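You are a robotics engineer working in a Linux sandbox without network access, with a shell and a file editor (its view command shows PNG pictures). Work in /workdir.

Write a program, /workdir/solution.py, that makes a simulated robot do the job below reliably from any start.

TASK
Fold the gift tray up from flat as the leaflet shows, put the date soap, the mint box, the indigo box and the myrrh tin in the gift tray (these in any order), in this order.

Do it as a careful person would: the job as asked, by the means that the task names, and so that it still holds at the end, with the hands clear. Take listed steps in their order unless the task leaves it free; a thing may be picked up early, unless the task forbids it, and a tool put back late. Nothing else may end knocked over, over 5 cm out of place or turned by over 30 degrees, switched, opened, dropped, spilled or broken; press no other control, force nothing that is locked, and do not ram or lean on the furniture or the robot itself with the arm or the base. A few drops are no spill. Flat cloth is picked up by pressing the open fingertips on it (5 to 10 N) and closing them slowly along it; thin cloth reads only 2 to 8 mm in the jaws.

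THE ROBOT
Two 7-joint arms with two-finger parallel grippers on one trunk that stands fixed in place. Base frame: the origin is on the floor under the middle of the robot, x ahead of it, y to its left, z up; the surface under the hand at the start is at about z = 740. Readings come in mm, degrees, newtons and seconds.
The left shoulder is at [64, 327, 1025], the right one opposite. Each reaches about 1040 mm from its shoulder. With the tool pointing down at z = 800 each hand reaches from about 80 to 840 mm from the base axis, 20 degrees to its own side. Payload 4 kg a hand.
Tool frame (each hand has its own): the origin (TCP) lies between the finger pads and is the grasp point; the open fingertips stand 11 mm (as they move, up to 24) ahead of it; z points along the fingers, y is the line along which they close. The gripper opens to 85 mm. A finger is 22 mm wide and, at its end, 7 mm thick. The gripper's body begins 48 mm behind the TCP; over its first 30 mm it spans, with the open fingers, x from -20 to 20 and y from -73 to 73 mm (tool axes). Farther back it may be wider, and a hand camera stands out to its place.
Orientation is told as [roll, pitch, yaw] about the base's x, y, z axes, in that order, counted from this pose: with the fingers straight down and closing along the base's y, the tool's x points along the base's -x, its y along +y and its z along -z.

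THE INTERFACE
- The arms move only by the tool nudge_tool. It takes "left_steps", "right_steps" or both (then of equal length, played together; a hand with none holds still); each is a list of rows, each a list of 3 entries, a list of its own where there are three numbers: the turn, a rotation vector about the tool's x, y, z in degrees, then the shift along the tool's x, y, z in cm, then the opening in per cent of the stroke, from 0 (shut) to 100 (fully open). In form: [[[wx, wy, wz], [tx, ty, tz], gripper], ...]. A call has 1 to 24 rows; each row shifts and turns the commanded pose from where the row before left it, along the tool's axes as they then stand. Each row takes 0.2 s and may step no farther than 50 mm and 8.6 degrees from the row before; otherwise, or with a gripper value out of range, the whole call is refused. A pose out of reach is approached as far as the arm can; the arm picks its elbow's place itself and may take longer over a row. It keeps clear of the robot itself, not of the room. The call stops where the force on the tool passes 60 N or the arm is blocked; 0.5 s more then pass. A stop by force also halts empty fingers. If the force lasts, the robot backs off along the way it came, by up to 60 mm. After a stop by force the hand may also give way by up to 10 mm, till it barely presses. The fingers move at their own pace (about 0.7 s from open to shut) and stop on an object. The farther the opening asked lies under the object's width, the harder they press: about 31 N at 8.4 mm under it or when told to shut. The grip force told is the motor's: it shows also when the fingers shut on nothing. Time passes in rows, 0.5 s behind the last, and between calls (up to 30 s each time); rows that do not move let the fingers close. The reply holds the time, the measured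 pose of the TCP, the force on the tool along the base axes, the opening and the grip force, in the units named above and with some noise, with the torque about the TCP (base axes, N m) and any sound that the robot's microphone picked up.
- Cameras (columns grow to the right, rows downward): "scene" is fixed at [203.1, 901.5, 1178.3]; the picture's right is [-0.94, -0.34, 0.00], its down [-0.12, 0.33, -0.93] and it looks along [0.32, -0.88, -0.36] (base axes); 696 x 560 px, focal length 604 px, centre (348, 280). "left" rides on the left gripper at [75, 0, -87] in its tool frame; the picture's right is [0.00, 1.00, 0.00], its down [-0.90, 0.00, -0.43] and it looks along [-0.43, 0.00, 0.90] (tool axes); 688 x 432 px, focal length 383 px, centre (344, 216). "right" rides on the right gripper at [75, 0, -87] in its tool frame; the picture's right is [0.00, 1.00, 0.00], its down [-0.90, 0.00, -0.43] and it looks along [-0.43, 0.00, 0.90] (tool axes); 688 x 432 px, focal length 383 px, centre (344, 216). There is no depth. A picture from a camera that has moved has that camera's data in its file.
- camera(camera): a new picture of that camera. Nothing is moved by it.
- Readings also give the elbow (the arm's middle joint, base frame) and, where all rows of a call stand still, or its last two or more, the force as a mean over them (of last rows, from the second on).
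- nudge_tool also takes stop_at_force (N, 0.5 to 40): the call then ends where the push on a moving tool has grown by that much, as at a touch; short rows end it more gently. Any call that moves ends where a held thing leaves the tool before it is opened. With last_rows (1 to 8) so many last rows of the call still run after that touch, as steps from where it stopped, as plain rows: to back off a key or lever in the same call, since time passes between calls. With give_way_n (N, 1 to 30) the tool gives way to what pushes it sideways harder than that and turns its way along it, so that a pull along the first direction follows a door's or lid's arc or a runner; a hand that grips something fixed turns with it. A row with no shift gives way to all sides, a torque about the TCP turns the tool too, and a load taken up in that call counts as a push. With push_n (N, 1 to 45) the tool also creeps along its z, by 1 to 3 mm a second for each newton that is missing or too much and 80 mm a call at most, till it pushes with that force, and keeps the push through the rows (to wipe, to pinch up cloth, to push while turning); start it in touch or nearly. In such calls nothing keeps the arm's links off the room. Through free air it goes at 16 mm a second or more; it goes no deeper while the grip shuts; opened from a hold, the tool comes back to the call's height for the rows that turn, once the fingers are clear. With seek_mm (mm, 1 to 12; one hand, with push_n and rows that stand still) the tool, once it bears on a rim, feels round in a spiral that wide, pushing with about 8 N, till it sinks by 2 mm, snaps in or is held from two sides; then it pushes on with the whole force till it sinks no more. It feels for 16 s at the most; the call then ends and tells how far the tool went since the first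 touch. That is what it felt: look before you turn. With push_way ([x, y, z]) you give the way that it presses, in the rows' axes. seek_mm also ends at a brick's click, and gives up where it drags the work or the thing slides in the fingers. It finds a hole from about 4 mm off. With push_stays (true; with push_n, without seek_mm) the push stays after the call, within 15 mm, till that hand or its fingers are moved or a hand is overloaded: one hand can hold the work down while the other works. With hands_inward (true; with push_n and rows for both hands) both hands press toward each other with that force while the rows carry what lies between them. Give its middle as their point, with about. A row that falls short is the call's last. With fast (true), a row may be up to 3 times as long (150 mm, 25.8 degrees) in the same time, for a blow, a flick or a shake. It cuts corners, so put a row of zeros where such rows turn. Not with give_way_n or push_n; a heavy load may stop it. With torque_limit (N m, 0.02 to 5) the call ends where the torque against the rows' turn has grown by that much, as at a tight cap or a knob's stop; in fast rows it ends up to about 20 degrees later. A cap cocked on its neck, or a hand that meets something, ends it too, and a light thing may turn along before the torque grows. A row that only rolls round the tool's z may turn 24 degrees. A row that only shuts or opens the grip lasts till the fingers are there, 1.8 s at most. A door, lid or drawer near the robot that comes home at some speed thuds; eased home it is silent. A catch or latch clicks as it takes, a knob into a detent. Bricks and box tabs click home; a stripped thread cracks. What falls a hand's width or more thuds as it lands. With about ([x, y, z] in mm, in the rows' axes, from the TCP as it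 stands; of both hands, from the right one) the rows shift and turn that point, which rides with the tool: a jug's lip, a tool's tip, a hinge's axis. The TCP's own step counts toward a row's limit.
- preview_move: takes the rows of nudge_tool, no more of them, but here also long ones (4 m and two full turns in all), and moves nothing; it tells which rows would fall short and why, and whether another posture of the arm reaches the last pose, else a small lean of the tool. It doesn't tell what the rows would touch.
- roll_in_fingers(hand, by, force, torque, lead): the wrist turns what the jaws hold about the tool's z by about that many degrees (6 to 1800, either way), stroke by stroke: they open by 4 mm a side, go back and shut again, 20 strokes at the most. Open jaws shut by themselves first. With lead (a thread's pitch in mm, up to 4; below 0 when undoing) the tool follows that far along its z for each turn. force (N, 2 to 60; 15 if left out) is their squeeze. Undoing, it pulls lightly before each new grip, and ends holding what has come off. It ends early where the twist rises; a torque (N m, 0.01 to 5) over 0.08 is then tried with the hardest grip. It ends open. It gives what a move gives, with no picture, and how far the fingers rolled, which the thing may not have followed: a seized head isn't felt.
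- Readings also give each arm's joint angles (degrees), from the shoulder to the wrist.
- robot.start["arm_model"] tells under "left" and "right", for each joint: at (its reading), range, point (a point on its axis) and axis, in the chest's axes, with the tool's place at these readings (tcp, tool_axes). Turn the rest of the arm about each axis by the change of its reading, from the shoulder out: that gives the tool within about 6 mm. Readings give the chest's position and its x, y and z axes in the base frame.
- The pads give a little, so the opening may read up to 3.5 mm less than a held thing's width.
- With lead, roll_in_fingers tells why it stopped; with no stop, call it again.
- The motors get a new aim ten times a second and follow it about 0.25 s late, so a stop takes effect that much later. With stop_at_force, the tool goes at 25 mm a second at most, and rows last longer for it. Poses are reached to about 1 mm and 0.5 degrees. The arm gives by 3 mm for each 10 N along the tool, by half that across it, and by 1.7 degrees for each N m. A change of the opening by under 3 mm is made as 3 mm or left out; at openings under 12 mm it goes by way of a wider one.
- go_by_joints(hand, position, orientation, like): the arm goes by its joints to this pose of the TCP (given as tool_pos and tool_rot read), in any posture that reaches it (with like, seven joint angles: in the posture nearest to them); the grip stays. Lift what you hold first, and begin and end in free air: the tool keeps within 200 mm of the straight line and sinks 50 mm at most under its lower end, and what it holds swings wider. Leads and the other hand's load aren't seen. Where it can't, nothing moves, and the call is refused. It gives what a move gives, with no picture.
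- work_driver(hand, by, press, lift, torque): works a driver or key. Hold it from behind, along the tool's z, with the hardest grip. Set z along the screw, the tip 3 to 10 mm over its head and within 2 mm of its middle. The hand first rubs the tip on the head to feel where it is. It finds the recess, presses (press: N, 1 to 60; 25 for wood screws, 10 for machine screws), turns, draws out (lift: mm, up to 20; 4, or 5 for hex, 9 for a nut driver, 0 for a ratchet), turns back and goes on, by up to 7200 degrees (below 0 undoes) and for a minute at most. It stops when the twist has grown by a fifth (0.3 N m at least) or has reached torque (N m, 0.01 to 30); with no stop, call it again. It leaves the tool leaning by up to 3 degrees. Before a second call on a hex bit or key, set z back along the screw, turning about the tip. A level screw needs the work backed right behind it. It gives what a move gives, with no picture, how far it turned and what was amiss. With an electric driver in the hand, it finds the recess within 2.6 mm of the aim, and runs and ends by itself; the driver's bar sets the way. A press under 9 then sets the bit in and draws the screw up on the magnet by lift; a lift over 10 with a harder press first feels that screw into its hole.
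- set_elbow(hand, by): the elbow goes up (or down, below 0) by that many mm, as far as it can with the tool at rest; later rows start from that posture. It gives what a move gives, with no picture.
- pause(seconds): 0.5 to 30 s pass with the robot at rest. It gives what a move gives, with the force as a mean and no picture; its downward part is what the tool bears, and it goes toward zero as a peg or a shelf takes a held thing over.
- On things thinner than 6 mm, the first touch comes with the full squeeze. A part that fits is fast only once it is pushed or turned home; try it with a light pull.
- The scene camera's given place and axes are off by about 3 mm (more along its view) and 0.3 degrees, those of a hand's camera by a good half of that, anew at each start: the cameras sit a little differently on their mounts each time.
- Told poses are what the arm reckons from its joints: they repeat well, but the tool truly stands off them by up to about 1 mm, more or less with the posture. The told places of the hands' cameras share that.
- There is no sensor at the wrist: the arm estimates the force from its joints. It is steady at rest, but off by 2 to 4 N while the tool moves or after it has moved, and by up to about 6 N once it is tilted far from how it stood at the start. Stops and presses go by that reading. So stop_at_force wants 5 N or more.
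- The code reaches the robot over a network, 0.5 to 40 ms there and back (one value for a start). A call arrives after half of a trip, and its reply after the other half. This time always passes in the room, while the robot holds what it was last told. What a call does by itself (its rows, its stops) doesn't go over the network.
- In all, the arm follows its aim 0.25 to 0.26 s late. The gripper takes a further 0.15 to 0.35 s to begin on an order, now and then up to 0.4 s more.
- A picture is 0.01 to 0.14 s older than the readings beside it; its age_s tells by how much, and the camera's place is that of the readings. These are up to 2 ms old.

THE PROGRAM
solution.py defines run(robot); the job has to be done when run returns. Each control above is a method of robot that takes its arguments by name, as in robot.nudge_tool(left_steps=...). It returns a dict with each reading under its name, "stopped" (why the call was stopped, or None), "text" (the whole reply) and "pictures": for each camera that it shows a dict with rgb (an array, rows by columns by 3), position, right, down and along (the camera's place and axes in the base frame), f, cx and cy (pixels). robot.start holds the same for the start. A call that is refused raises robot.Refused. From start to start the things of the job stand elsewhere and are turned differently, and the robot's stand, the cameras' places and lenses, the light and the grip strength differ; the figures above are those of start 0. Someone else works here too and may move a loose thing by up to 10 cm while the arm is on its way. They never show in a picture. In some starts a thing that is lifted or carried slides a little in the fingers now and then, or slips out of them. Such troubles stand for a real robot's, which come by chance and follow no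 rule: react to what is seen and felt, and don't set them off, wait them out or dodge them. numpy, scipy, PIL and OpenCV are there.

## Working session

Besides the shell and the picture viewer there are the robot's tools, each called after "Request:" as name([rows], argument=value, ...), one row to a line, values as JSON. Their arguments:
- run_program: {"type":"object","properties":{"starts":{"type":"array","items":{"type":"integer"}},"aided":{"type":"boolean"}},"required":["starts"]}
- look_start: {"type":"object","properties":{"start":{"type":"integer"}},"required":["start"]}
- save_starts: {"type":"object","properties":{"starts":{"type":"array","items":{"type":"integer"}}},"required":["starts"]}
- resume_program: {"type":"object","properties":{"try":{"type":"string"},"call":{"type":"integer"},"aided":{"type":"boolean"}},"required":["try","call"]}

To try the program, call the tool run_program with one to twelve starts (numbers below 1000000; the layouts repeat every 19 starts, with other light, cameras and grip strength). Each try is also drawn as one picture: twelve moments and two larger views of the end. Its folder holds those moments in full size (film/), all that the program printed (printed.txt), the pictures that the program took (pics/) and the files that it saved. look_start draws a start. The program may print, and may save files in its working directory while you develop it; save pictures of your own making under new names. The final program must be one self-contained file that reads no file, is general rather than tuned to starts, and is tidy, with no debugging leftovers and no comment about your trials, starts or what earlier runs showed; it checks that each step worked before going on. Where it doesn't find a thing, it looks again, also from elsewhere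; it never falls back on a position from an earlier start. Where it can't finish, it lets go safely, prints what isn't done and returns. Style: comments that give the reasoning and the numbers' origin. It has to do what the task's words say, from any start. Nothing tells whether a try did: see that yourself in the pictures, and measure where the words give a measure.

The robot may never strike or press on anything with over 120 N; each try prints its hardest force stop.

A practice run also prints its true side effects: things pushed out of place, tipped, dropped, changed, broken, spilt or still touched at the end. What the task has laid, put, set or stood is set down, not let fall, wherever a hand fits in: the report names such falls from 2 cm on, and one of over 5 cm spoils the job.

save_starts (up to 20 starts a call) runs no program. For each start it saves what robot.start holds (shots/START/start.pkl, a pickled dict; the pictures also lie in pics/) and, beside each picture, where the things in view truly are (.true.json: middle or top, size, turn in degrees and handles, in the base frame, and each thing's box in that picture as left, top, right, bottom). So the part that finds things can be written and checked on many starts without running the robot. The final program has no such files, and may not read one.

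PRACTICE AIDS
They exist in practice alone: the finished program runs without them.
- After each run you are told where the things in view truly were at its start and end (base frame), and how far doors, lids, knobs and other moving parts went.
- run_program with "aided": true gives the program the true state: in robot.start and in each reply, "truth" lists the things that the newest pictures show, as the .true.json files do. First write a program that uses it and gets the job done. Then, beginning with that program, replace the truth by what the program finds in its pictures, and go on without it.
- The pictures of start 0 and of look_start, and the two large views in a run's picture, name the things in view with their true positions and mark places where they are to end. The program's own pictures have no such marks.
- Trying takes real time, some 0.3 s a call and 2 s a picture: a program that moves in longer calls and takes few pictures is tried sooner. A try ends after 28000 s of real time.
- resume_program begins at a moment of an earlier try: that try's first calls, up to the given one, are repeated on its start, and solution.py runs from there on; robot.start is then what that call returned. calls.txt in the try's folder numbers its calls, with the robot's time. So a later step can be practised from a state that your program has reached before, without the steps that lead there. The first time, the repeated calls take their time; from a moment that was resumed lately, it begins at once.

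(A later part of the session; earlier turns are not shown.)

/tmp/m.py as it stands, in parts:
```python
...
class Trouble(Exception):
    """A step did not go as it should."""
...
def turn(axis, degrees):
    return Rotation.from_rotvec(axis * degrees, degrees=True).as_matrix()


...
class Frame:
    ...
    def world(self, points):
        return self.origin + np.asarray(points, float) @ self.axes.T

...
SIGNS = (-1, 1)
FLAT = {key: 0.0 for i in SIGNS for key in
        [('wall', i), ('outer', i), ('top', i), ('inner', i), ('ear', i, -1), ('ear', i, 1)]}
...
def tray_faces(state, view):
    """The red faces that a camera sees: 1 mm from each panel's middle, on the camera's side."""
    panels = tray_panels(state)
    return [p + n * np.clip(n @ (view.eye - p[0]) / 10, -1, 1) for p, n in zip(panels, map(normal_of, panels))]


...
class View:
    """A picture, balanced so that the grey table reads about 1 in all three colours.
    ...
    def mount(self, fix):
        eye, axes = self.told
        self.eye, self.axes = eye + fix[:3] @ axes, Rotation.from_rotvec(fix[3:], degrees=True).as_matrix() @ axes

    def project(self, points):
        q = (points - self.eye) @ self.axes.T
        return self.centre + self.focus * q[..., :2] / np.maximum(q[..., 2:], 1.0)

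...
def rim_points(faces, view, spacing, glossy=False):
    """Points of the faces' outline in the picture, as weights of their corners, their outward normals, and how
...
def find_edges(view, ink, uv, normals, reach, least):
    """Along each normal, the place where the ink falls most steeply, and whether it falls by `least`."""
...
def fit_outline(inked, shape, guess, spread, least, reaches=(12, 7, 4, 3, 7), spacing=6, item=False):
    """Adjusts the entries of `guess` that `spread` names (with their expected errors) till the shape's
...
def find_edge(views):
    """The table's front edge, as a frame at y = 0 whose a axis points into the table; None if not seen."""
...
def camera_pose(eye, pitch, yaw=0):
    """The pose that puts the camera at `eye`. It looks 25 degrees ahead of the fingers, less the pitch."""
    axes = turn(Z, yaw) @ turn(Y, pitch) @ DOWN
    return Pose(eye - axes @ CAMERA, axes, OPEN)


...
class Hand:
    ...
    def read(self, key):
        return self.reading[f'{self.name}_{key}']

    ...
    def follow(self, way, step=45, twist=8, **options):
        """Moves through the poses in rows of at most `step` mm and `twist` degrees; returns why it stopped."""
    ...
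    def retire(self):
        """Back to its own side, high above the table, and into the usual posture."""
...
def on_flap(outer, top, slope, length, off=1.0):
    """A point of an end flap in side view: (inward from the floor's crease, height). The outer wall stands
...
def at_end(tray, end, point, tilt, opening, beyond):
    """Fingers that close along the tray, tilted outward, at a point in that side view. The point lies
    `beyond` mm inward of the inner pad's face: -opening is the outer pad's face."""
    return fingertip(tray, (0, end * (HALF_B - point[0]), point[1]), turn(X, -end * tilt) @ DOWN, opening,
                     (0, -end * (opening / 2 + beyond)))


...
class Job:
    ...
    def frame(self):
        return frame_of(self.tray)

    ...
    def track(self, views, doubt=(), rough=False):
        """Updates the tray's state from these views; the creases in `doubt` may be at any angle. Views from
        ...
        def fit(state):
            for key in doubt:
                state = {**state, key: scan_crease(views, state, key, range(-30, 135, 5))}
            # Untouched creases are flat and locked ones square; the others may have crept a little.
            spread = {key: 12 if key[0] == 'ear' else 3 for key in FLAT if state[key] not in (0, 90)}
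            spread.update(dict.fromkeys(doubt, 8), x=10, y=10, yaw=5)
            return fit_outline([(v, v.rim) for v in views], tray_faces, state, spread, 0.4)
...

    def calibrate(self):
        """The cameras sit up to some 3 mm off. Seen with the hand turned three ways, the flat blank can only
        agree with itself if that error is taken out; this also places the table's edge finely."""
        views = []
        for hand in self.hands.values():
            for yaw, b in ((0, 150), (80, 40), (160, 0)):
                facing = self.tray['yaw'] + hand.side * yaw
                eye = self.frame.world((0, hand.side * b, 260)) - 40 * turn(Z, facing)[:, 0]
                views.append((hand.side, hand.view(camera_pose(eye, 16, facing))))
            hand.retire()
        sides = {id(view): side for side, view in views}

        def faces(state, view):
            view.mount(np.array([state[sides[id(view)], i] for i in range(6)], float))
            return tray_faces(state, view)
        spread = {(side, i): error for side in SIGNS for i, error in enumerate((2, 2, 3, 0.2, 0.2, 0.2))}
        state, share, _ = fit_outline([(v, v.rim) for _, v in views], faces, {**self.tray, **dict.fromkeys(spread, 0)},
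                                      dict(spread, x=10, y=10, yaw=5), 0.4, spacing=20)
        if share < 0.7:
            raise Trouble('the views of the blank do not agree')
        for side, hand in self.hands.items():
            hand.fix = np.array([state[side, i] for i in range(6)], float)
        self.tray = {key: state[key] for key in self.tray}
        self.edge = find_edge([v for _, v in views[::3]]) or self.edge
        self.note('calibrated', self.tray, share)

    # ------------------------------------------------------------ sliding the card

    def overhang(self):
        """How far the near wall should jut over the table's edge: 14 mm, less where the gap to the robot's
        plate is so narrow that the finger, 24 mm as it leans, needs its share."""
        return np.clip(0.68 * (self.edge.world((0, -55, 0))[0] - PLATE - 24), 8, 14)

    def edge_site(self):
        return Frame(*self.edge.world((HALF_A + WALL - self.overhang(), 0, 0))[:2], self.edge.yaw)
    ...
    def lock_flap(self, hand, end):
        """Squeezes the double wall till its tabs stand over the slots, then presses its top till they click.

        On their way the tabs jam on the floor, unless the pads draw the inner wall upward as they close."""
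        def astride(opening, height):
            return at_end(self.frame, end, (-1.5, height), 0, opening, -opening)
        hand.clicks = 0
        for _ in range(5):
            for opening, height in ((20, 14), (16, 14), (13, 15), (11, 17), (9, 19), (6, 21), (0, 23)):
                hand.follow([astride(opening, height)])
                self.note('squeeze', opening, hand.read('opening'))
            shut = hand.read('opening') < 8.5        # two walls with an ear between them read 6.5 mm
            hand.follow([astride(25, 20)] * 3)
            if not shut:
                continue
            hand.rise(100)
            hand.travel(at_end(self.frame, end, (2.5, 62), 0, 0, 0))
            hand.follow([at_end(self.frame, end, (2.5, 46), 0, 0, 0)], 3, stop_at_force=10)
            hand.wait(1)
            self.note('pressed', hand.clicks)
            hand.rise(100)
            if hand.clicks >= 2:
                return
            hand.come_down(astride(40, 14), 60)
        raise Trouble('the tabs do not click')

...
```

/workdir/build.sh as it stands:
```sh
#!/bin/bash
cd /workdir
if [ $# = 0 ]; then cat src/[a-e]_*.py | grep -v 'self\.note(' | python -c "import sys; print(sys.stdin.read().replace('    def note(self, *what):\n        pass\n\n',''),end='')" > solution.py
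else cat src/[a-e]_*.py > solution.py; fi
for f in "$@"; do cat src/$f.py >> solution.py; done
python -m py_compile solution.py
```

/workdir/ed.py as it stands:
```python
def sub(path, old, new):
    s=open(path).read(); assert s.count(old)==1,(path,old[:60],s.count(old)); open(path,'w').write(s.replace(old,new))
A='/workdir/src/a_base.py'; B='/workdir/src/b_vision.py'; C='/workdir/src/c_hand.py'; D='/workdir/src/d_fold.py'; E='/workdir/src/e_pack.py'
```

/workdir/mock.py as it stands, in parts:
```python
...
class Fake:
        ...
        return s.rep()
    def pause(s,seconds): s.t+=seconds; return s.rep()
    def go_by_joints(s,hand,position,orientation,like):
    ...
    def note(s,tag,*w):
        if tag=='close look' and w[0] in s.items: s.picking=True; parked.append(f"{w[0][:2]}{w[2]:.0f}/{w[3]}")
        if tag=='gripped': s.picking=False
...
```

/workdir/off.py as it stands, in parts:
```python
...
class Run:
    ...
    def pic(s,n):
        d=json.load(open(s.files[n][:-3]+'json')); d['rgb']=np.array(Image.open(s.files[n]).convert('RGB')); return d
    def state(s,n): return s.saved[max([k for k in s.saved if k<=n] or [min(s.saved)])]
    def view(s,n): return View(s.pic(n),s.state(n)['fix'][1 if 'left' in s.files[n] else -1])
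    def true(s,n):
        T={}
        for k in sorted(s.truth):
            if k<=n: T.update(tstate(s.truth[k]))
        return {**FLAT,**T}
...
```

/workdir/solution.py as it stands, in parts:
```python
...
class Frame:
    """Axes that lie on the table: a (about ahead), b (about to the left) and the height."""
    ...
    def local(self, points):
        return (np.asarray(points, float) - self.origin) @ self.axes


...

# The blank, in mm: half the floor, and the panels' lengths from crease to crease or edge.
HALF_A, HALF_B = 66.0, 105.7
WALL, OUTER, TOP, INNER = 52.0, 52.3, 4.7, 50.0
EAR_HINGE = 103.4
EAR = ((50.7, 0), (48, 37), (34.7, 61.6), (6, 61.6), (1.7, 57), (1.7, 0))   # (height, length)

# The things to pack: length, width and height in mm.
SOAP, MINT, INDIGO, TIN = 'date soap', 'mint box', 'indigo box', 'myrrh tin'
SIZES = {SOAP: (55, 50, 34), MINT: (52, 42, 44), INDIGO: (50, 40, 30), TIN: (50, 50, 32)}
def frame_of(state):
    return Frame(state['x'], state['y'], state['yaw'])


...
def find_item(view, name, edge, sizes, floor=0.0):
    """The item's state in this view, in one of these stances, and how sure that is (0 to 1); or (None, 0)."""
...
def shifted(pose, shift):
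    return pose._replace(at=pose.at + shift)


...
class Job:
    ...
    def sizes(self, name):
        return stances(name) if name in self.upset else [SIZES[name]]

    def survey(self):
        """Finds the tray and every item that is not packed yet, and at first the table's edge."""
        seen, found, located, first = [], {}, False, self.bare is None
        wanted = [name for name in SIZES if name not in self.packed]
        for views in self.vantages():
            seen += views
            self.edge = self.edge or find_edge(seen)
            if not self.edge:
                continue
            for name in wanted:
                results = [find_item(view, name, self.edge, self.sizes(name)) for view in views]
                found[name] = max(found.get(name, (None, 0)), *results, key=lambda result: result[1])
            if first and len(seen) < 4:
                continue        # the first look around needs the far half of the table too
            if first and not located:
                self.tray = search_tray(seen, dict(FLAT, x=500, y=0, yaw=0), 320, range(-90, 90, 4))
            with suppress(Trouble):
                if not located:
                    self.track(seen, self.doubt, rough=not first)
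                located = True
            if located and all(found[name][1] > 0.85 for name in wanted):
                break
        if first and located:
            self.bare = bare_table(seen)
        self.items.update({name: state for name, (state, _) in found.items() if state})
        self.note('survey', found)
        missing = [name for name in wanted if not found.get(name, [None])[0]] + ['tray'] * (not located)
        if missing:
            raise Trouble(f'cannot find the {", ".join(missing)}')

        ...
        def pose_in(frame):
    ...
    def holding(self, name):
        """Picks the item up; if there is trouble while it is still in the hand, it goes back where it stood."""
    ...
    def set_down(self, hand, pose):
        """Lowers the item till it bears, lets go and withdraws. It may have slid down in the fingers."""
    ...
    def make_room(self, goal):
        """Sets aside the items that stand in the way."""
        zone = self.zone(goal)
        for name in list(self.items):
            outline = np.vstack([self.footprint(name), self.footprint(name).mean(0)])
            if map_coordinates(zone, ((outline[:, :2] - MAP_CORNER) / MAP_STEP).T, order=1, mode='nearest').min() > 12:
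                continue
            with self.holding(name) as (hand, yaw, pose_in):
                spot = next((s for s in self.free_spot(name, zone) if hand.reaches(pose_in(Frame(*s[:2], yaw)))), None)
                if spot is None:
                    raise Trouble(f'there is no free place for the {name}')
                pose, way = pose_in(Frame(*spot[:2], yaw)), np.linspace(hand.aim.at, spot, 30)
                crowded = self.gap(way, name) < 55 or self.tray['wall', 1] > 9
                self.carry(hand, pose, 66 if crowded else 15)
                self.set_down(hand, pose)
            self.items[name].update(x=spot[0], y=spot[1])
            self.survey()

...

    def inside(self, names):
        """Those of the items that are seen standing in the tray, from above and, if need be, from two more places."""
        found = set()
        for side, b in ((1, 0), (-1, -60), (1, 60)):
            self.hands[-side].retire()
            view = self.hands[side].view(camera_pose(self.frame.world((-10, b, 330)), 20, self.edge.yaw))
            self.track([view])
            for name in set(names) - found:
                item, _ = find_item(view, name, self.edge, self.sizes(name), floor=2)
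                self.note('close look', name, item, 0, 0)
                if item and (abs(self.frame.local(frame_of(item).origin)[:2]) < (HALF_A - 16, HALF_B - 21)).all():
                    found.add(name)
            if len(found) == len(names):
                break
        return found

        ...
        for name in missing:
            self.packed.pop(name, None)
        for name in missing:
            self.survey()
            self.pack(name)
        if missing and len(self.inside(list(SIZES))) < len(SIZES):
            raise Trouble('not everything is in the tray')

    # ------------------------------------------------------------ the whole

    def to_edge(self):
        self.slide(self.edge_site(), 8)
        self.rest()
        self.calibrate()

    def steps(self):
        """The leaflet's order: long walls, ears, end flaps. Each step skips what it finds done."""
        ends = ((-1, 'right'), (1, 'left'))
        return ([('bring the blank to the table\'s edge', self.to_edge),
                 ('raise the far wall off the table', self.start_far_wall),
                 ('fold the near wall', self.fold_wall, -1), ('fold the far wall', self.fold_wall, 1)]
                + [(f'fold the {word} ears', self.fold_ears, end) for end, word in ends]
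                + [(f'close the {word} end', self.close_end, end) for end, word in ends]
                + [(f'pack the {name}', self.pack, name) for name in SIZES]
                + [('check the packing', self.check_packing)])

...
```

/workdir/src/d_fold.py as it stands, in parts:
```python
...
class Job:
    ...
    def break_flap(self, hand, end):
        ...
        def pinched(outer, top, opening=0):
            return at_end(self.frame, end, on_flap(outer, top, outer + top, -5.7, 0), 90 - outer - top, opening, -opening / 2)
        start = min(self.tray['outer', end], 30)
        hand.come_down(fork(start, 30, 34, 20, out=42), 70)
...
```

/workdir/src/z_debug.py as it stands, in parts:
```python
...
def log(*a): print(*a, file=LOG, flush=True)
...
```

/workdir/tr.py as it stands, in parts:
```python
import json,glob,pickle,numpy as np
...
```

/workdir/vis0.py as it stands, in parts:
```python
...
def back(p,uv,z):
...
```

```bash
cd /workdir && cat > /tmp/t.py <<'E'
from off import *
import os
for name in sorted(os.path.basename(d) for d in glob.glob('runs/04[3-6]*')):
    R=Run(name); L=open(R.dir+'/log.txt').read()
    m=re.search(r'\[(\d+) \d+s\] calibrated',L)
    if not m: continue
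    n=int(m[1]); ns=[k for k in R.files if k<=n][-6:]
    out=[name]
    for part in (ns[:3],ns[3:]):
        views=[View(R.pic(k)) for k in part]
        def faces(state, view):
            view.mount(np.array([state[i] for i in range(6)], float)); return tray_faces(state, view)
        spread = dict(enumerate((3,3,4,.3,.3,.3)))
        k0=max(k for k in R.saved if k<ns[0])
        st,share,_=fit_outline([(v,v.rim) for v in views],faces,{**R.saved[k0]['tray'],**FLAT,**dict.fromkeys(spread,0)},{**spread,'x':10,'y':10,'yaw':5},.4,(16,12,7,4,3,3),spacing=20)
        res=[]
        for v in views:
            f=faces(st,v); w,nn,_=rim_points(f,v,6); uv=v.project(w@np.vstack(f)); t,ok=find_edges(v,v.rim,uv,nn,7,.4); res.append(np.sqrt((((t-uv)*nn).sum(1)[ok]**2).mean()))
        T=R.true(n)
        out+=[round(share,2),np.round(res,1),np.round([st['x']-T['x'],st['y']-T['y'],st['yaw']],1),np.round([st[i] for i in range(6)],1).tolist(),'|']
    print(*out)
E
./py /tmp/t.py
```

```text
043_start14 0.89 [0.5 1.4 0.7] [ 0.5 -0.4 -4.4] [0.3, -0.6, -0.7, 0.1, 0.0, 0.1] | 0.92 [0.3 0.4 0.6] [ 0.5 -1.3 -4.6] [-0.5, 0.9, 0.1, 0.1, -0.0, -0.0] |
043_start17 0.9 [0.4 0.7 0.8] [0.1 0.4 7.5] [-1.1, -2.3, -0.4, -0.1, 0.0, -0.1] | 0.88 [0.4 0.8 0.8] [ 0.7 -0.1  7.5] [0.0, -1.3, 1.6, 0.1, -0.0, 0.0] |
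045_start39 0.95 [0.4 0.7 0.6] [ 0.7  0.7 -2.5] [-1.4, -2.2, -3.1, -0.1, 0.0, -0.1] | 0.95 [0.4 0.6 0.5] [ 0.7  0.5 -2.7] [-1.7, -1.0, 5.4, 0.0, 0.1, -0.1] |
045_start40 0.92 [0.4 0.5 0.6] [-0.2  1.5 -2.9] [-0.5, -3.1, -4.7, -0.1, -0.0, -0.1] | 0.89 [0.5 0.5 0.5] [ 0.4  0.  -2.8] [-0.1, 0.7, -0.5, 0.1, -0.1, -0.0] |
045_start42 0.93 [0.5 0.8 0.6] [-0.4 -1.3  6.3] [-0.0, -0.1, 1.6, 0.1, 0.1, 0.1] | 0.96 [0.4 0.5 0.8] [ 0.6 -0.4  6.1] [-1.2, 0.5, -0.4, 0.1, -0.0, -0.1] |
045_start43 0.85 [0.4 0.8 0.5] [ 0.2 -0.2  5.2] [-1.1, -2.8, -2.7, -0.1, 0.1, -0.0] | 0.9 [0.7 0.5 0.6] [ 0.1 -1.   5.4] [-0.5, 0.9, 1.9, 0.1, -0.0, -0.0] |
045_start44 0.94 [0.5 0.6 0.4] [ 0.8 -0.6 -5.8] [0.1, -2.0, 0.9, -0.0, 0.1, 0.1] | 0.97 [0.4 0.7 0.6] [ 0.  -0.4 -6.2] [0.0, 1.7, 0.6, 0.1, -0.0, 0.0] |
045_start45 0.89 [0.3 0.5 0.4] [-0.8 -0.4 -5.5] [0.8, -2.5, -1.5, -0.0, -0.1, -0.0] | 0.93 [0.5 0.8 0.6] [-0.1 -0.3 -5.3] [-0.9, -0.4, -3.1, 0.1, -0.1, -0.1] |
046_start46 0.94 [0.4 0.4 0.6] [-0.5 -0.1  3. ] [0.2, -0.8, -0.1, 0.0, -0.0, -0.1] | 0.97 [0.4 0.7 0.6] [-0.4 -0.8  2.8] [-2.3, -0.7, -0.9, 0.0, 0.1, -0.0] |
046_start47 0.92 [0.4 0.6 0.6] [0.3 0.  6.6] [-0.8, -2.2, -0.9, -0.0, 0.1, -0.0] | 0.96 [0.4 0.4 0.6] [ 0.2 -0.   6.4] [0.2, -1.4, 5.2, 0.1, -0.0, 0.0] |
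046_start48 0.91 [0.5 0.6 0.6] [1.  0.  0.2] [0.1, -0.4, -1.2, 0.1, 0.1, 0.1] | 0.91 [0.5 0.3 0.5] [ 0.3 -0.4  0.1] [-1.5, 0.6, 0.8, 0.1, 0.1, 0.0] |
046_start49 0.9 [0.3 0.7 0.5] [ 1.4  0.4 -1.8] [-0.4, -0.9, -2.9, 0.1, -0.1, -0.1] | 0.94 [0.4 0.6 0.6] [ 0.5 -0.3 -2. ] [-0.4, -1.2, 3.4, 0.1, -0.0, -0.1] |
046_start50 0.94 [0.5 0.6 0.6] [ 1.8 -1.5  4.9] [-0.4, -2.8, 2.1, -0.0, -0.0, -0.1] | 0.95 [0.5 0.5 0.5] [1.7 0.3 4.9] [-1.4, -0.2, -1.1, 0.0, 0.0, -0.0] |
046_start51 0.89 [0.6 0.5 0.5] [ 0.1 -0.   7.6] [1.1, -1.4, 0.1, -0.0, 0.0, 0.1] | 0.9 [0.6 0.6 0.6] [0.5 1.  7.7] [-0.6, 0.0, 4.7, 0.0, 0.1, 0.1] |
046_start53 0.94 [0.5 0.4 0.6] [0.  0.8 6.5] [-0.2, -2.2, 4.2, 0.0, 0.1, 0.0] | 0.94 [0.4 0.6 0.5] [0.7 0.6 6.5] [-1.2, 0.6, 2.9, 0.1, 0.0, -0.1] |
046_start54 0.89 [0.7 0.5 0.5] [ 0.  -0.1 -6.4] [0.5, -1.9, -0.7, 0.0, 0.1, 0.1] | 0.95 [0.6 1.3 1. ] [-2.5 -0.6 -6. ] [0.7, 0.4, 2.8, -0.0, 0.1, 0.2] |
046_start56 0.95 [0.4 0.5 0.6] [0.6 0.4 1.7] [1.0, -0.3, -0.9, 0.0, 0.0, 0.0] | 0.98 [0.4 0.3 0.5] [-0.6 -0.6  1.6] [-0.7, -1.3, -0.6, -0.0, -0.0, 0.0] |
```

```bash
cd /workdir && python - <<'E'
from ed import *
s=open(D).read()
i=s.index("    def calibrate(self):"); j=s.index("    # ------------------------------------------------------------ sliding")
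s=s[:i]+'''    def calibrate(self):
        """The cameras sit some mm off on their mounts. Seen with the hand turned three ways, the flat blank can
        only agree with itself if that error is taken out; these views also place the table's edge finely."""
        def faces(state, view):
            view.mount(np.array([state[key] for key in mount], float))
            return tray_faces(state, view)
        mount, squarely = dict(enumerate((3, 3, 4, 0.3, 0.3, 0.3))), []
        for hand in self.hands.values():
            views = []
            for yaw, b in ((0, 150), (80, 40), (160, 0)):
                facing = self.tray['yaw'] + hand.side * yaw
                eye = self.frame.world((0, hand.side * b, 260)) - 40 * turn(Z, facing)[:, 0]
                views.append(hand.view(camera_pose(eye, 16, facing)))
            hand.retire()
            state, share, _ = fit_outline([(v, v.rim) for v in views], faces, {**self.tray, **dict.fromkeys(mount, 0)},
                                          {**mount, 'x': 10, 'y': 10, 'yaw': 5}, 0.4, (16, 12, 7, 4, 3, 4), spacing=20)
            if share < 0.7:
                raise Trouble('the views of the blank do not agree')
            hand.fix = np.array([state[key] for key in mount], float)
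            self.tray = {key: state[key] for key in self.tray}
            squarely.append(views[0])
        self.edge = find_edge(squarely) or self.edge
        self.note('calibrated', self.tray, share)

'''+s[j:]
open(D,'w').write(s)
sub(D,'''            # Untouched creases are flat and locked ones square; the others may have crept a little.
''','''            # A long wall springs back to 93 degrees at most; a steeper guess would hide it over the floor for good.
            state = {**state, **{('wall', side): min(state['wall', side], 93) for side in SIGNS}}
            # Untouched creases are flat and locked ones square; the others may have crept a little.
''')
sub(D,'''            for opening, height in ((20, 14), (16, 14), (13, 15), (11, 17), (9, 19), (6, 21), (0, 23)):
''','''            for opening, height in ((20, 14), (16, 14), (13, 15), (11, 17), (9, 19), (6, 21), (0, 23), (10, 17), (0, 17)):
''')
sub(D,'''            hand.follow([astride(25, 20)] * 3)
''','''            for opening in (10, 25):
                hand.follow([astride(opening, 15)])
''')
sub(D,'''unless the pads draw the inner wall upward as they close."""''','''unless the pads draw the inner wall upward as they close. Then
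        the pads ease off a little at a time, so that the tabs drop into the slots before the wall can swing back."""''')
E
cat replay.py; sed -i "s/    def pause(s,seconds)/    def preview_move(s,**k): return {'text':'every row is in reach'}\n    def pause(s,seconds)/" mock.py; python mock.py | grep -v '{}'; ./py replay.py 046_start54 | cut -c1-170 | tail -42
```

```text
from off import *
rng=np.random.default_rng(0)
for name in sys.argv[1:]:
    R=Run(name); L=calib(R); J=Job.__new__(Job); out=[]
    Job.note=lambda s,t,st,q,e: out.append((st,q,e))
    for m in re.finditer(r'\[(\d+) \d+s\] track',L):
        k=max(i for i in R.files if i<=int(m[1])); ks=[k-1,k] if k-1 in R.files else [k]; T=R.true(k); S=dict(T)
        for key in FLAT:
            if abs(S[key])<3: S[key]=0.0
        if S['inner',1]>75 and S['inner',-1]>75: S.update(dict.fromkeys(FLAT,90.0))
        for key in 'x','y': S[key]+=rng.normal()*3
        J.tray=S
        try: J.track([R.view(i) for i in ks]); ok=''
        except Trouble: ok='FAIL'
        st,q,e=out[-1]
        print(f"{k}{'s' if len(ks)>1 else ''}:{st['x']-T['x']:.1f},{st['y']-T['y']:.1f},{st['yaw']-T['yaw']:.1f} q{q:.2f}{ok}",end=' | ')
    print()
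R=Run('041_start0'); v=R.view(16); ink=v.ink(INDIGO)
st,q,_=fit_outline([(v,ink)],lambda s,v:item_faces(INDIGO,s),dict(x=532,y=-166,yaw=102,z=0),dict(x=8,y=8,yaw=20),0.09,(9,6,4,4),spacing=5,whole=True); print(st,q)
mont([overlay(R.pic(16),v,item_faces(INDIGO,st))[110:230,280:410],np.clip(ink*700,0,255)[110:230,280:410]],scale=4)
12:-2.9,-0.1,0.2 q0.99 | 28s:-0.7,-0.1,-0.1 q0.98 | 37:-3.6,-0.8,0.5 q0.98 | 48:1.0,-0.4,-0.6 q0.93 | 57:1.4,-0.3,-0.5 q0.92 | 77s:-1.6,1.0,-0.6 q0.99 | 86:0.6,0.3,-0.4 qTraceback (most recent call last):
  File "/workdir/replay.py", line 19, in <module>
    st,q,_=fit_outline([(v,ink)],lambda s,v:item_faces(INDIGO,s),dict(x=532,y=-166,yaw=102,z=0),dict(x=8,y=8,yaw=20),0.09,(9,6,4,4),spacing=5,whole=True); print(st,q)
           ~~~~~~~~~~~^^^^^^^^^^^^^^^^^^^^^^^^^^^^^^^^^^^^^^^^^^^^^^^^^^^^^^^^^^^^^^^^^^^^^^^^^^^^^^^^^^^^^^^^^^^^^^^^^^^^^^^^^^^^^^^^^^^^^^^^^^^^^^^^^^^
TypeError: fit_outline() got an unexpected keyword argument 'whole'
```

```bash
cd /workdir && head -17 replay.py > /tmp/r && mv /tmp/r replay.py && cat > /tmp/t.py <<'E'
from off import *
R=Run('046_start54'); L=open(R.dir+'/log.txt').read(); J=Job.__new__(Job); out=[]
for k in R.saved: R.saved[k]['fix']={1:np.array([0.5, -1.9, -0.7, 0.0, 0.1, 0.1]),-1:np.array([0.7, 0.4, 2.8, -0.0, 0.1, 0.2])}
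Job.note=lambda s,t,st,q,e: out.append((st,q,e))
carry=None
for m in re.finditer(r'\[(\d+) \d+s\] track',L):
    n=int(m[1])
    if n<146 or n>410: continue
    k=max(i for i in R.files if i<=n); ks=[k-1,k] if k-1 in R.files else [k]; T=R.true(k); S=dict(R.saved[n]['tray'])
    if carry: S.update({q:carry[q] for q in [('wall',-1)]+[('wall',1)]*(n>169)+['x','y','yaw']*(n!=186)})
    J.tray=S; J.track([R.view(i) for i in ks],[('wall',-1)] if n==146 else [],rough=len(ks)>1); carry=J.tray
    st,q,e=out[-1]
    print(f"{k}{'s' if len(ks)>1 else ''}:{st['x']-T['x']:.1f},{st['y']-T['y']:.1f},{st['yaw']-T['yaw']:.1f} w{st['wall',-1]:.0f},{st['wall',1]:.0f} q{q:.2f}",end=' | ')
E
./py /tmp/t.py
```

```text
146:-3.3,-0.3,1.1 w93,24 q0.96 | 154s:-0.1,-0.3,0.3 w90,28 q0.97 | 160:-2.9,0.1,1.0 w93,24 q0.97 | 169:-2.5,-0.4,0.8 w92,90 q0.93 | 177s:-0.0,-0.5,0.3 w90,92 q0.97 | 186:0.9,1.0,0.2 w92,91 q0.96 | 192:-1.8,-0.1,0.6 w92,90 q0.93 | 206:-2.3,-0.2,0.8 w85,86 q0.95 | 214s:-1.4,-0.7,0.2 w84,86 q0.98 | 220:0.2,0.2,0.0 w87,86 q0.98 | 234:1.2,0.4,0.3 w87,86 q0.98 | 242s:-0.5,0.0,-0.0 w86,87 q1.00 | 244:-1.5,0.4,0.6 w86,86 q0.95 | 255:-2.2,0.0,0.1 w87,90 q0.97 | 261s:-0.5,-0.3,-0.6 w86,91 q0.99 | 263:-1.8,-0.2,0.0 w87,90 q0.97 | 273:-1.8,-0.6,0.0 w87,89 q0.96 | 279:-1.6,0.7,0.0 w86,89 q0.95 | 292:-1.8,1.4,0.6 w86,86 q0.98 | 315:-1.9,1.1,-0.0 w87,87 q0.97 | 321s:0.3,0.2,-0.2 w85,89 q0.99 | 323:0.3,0.5,-0.5 w87,88 q0.99 | 333:0.2,-0.3,-0.4 w88,90 q0.97 | 339:0.5,-0.5,-0.3 w88,91 q0.96 | 351:0.6,0.2,0.1 w87,90 q0.97 | 372:0.0,-0.2,-0.4 w89,90 q1.00 | 378s:0.9,-0.7,0.4 w86,93 q0.98 | 387:-0.1,0.1,-0.4 w88,90 q0.78 | 396s:1.0,-0.5,0.5 w86,93 q0.99 | 404:0.1,-0.3,-0.6 w88,90 q0.84 | 
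```

```bash
cd /workdir && for r in runs/04[3-6]*; do tac $r/log.txt | awk '/set down/{exit} {print}' | grep -c "close look" | tr '\n' ' '; done; echo; python - <<'E'
from ed import *
s=open(E).read()
i=s.index("    def inside(self, names):"); j=s.index("    # ------------------------------------------------------------ the whole")
s=s[:i]+'''    def inside(self, name):
        """Whether the item is seen standing in the tray, from above or, if need be, from two more places."""
        for side, b in ((1, 0), (-1, -60), (1, 60)):
            self.hands[-side].retire()
            view = self.hands[side].view(camera_pose(self.frame.world((-10, b, 330)), 20, self.edge.yaw))
            self.track([view])
            item, _ = find_item(view, name, self.edge, self.sizes(name), floor=2)
            self.note('close look', name, item, 0, 0)
            # Its middle must be off the walls (the double end walls are 5 mm thicker) by half its least width.
            if item and (abs(self.frame.local(frame_of(item).origin)[:2]) < (HALF_A - 16, HALF_B - 21)).all():
                return True
        return False

    def put_in(self, name):
        """Two rows of two: 62 mm apart across the tray and 84 mm along it, where the fingers need room."""
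        free = [slot for slot in ((31, 42), (-31, 42), (31, -42), (-31, -42)) if slot not in self.packed.values()]
        with self.holding(name) as (hand, _, pose_in):
            slot = max(free, key=lambda s: hand.side * s[1])

            def place(a, b):
                return shifted(pose_in(Frame(*self.frame.world((a, b, 0))[:2], self.tray['yaw'])), 2 * Z)
            # The tray may have been moved meanwhile; from over the near row the camera sees its rim.
            self.carry(hand, place(-31, slot[1]), OVER_WALLS)
            self.track([hand.view()])
            self.carry(hand, place(*slot), OVER_WALLS)
            self.set_down(hand, place(*slot))
        self.packed[name] = slot
        del self.items[name]

    def pack(self, name):
        if name not in self.packed:
            self.put_in(name)
        if not self.inside(name):
            del self.packed[name]
            raise Trouble(f'the {name} is not in the tray')

'''+s[j:]
open(E,'w').write(s)
sub(E,'''                + [(f'pack the {name}', self.pack, name) for name in SIZES]
                + [('check the packing', self.check_packing)])''','''                + [(f'{verb} the {name}', self.pack, name) for verb in ('pack', 'check') for name in SIZES])''')
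sub(E,"66 if crowded else 15","OVER_WALLS if crowded else 15")
sub(B,'''# The blank, in mm: half the floor, and the panels' lengths from crease to crease or edge.''','''# The blank's measures in mm: half the floor, and the panels' lengths from crease to crease or edge.''')
sub(B,'''   # (height, length)
''','''   # (height, length)
OVER_WALLS = WALL + 14      # how high things are carried: a load may slide down a little in the fingers
''')
sub(D,'''            if first and not located:
                self.tray = search''','''            if first and not located:       # anywhere within the arms' reach, at any turn
                self.tray = search''')
s=open(A).read()
open(A,'w').write('''"""Folds the gift tray up from its flat blank and packs the four gifts into it.

The blank has a floor, two long walls with an ear at each end, and two end flaps (outer wall, top strip, inner
wall with two tabs). As the leaflet shows, the long walls go up, the ears swing in, and each flap rolls over its
ears till its tabs click into the floor. One hand holds the floor down while the other one folds.

All places come from the hand cameras: the outline of a model is fitted to the edges in their pictures.
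Units are mm, degrees, newtons and seconds.
"""
'''+s)
E
./build.sh; python mock.py | grep -v '{}'; awk 'length>120{print FILENAME": "FNR": "length}' solution.py; python -m pyflakes solution.py 2>&1 | head; grep -n "note\|truth" solution.py; wc -l solution.py
```

```text
4 4 20 4 4 4 4 4 4 4 4 4 4 4 4 4 0 4 
solution.py: 918: 126
solution.py: 959: 122
python3.13: No module named pyflakes
1219 solution.py
```

```bash
cd /workdir && python - <<'E'
from ed import *
sub(D,'''            return at_end(self.frame, end, on_flap(outer, top, outer + top, -5.7, 0), 90 - outer - top, opening, -opening / 2)
''','''            point = on_flap(outer, top, outer + top, -5.7, 0)
            return at_end(self.frame, end, point, 90 - outer - top, opening, -opening / 2)
''')
sub(D,'''            for opening, height in ((20, 14), (16, 14), (13, 15), (11, 17), (9, 19), (6, 21), (0, 23), (10, 17), (0, 17)):
''','''            for opening, height in ((20, 14), (16, 14), (13, 15), (11, 17), (9, 19), (6, 21), (0, 23),
                                    (10, 17), (0, 17)):
''')
E
./build.sh
```

```text
(no output)
```

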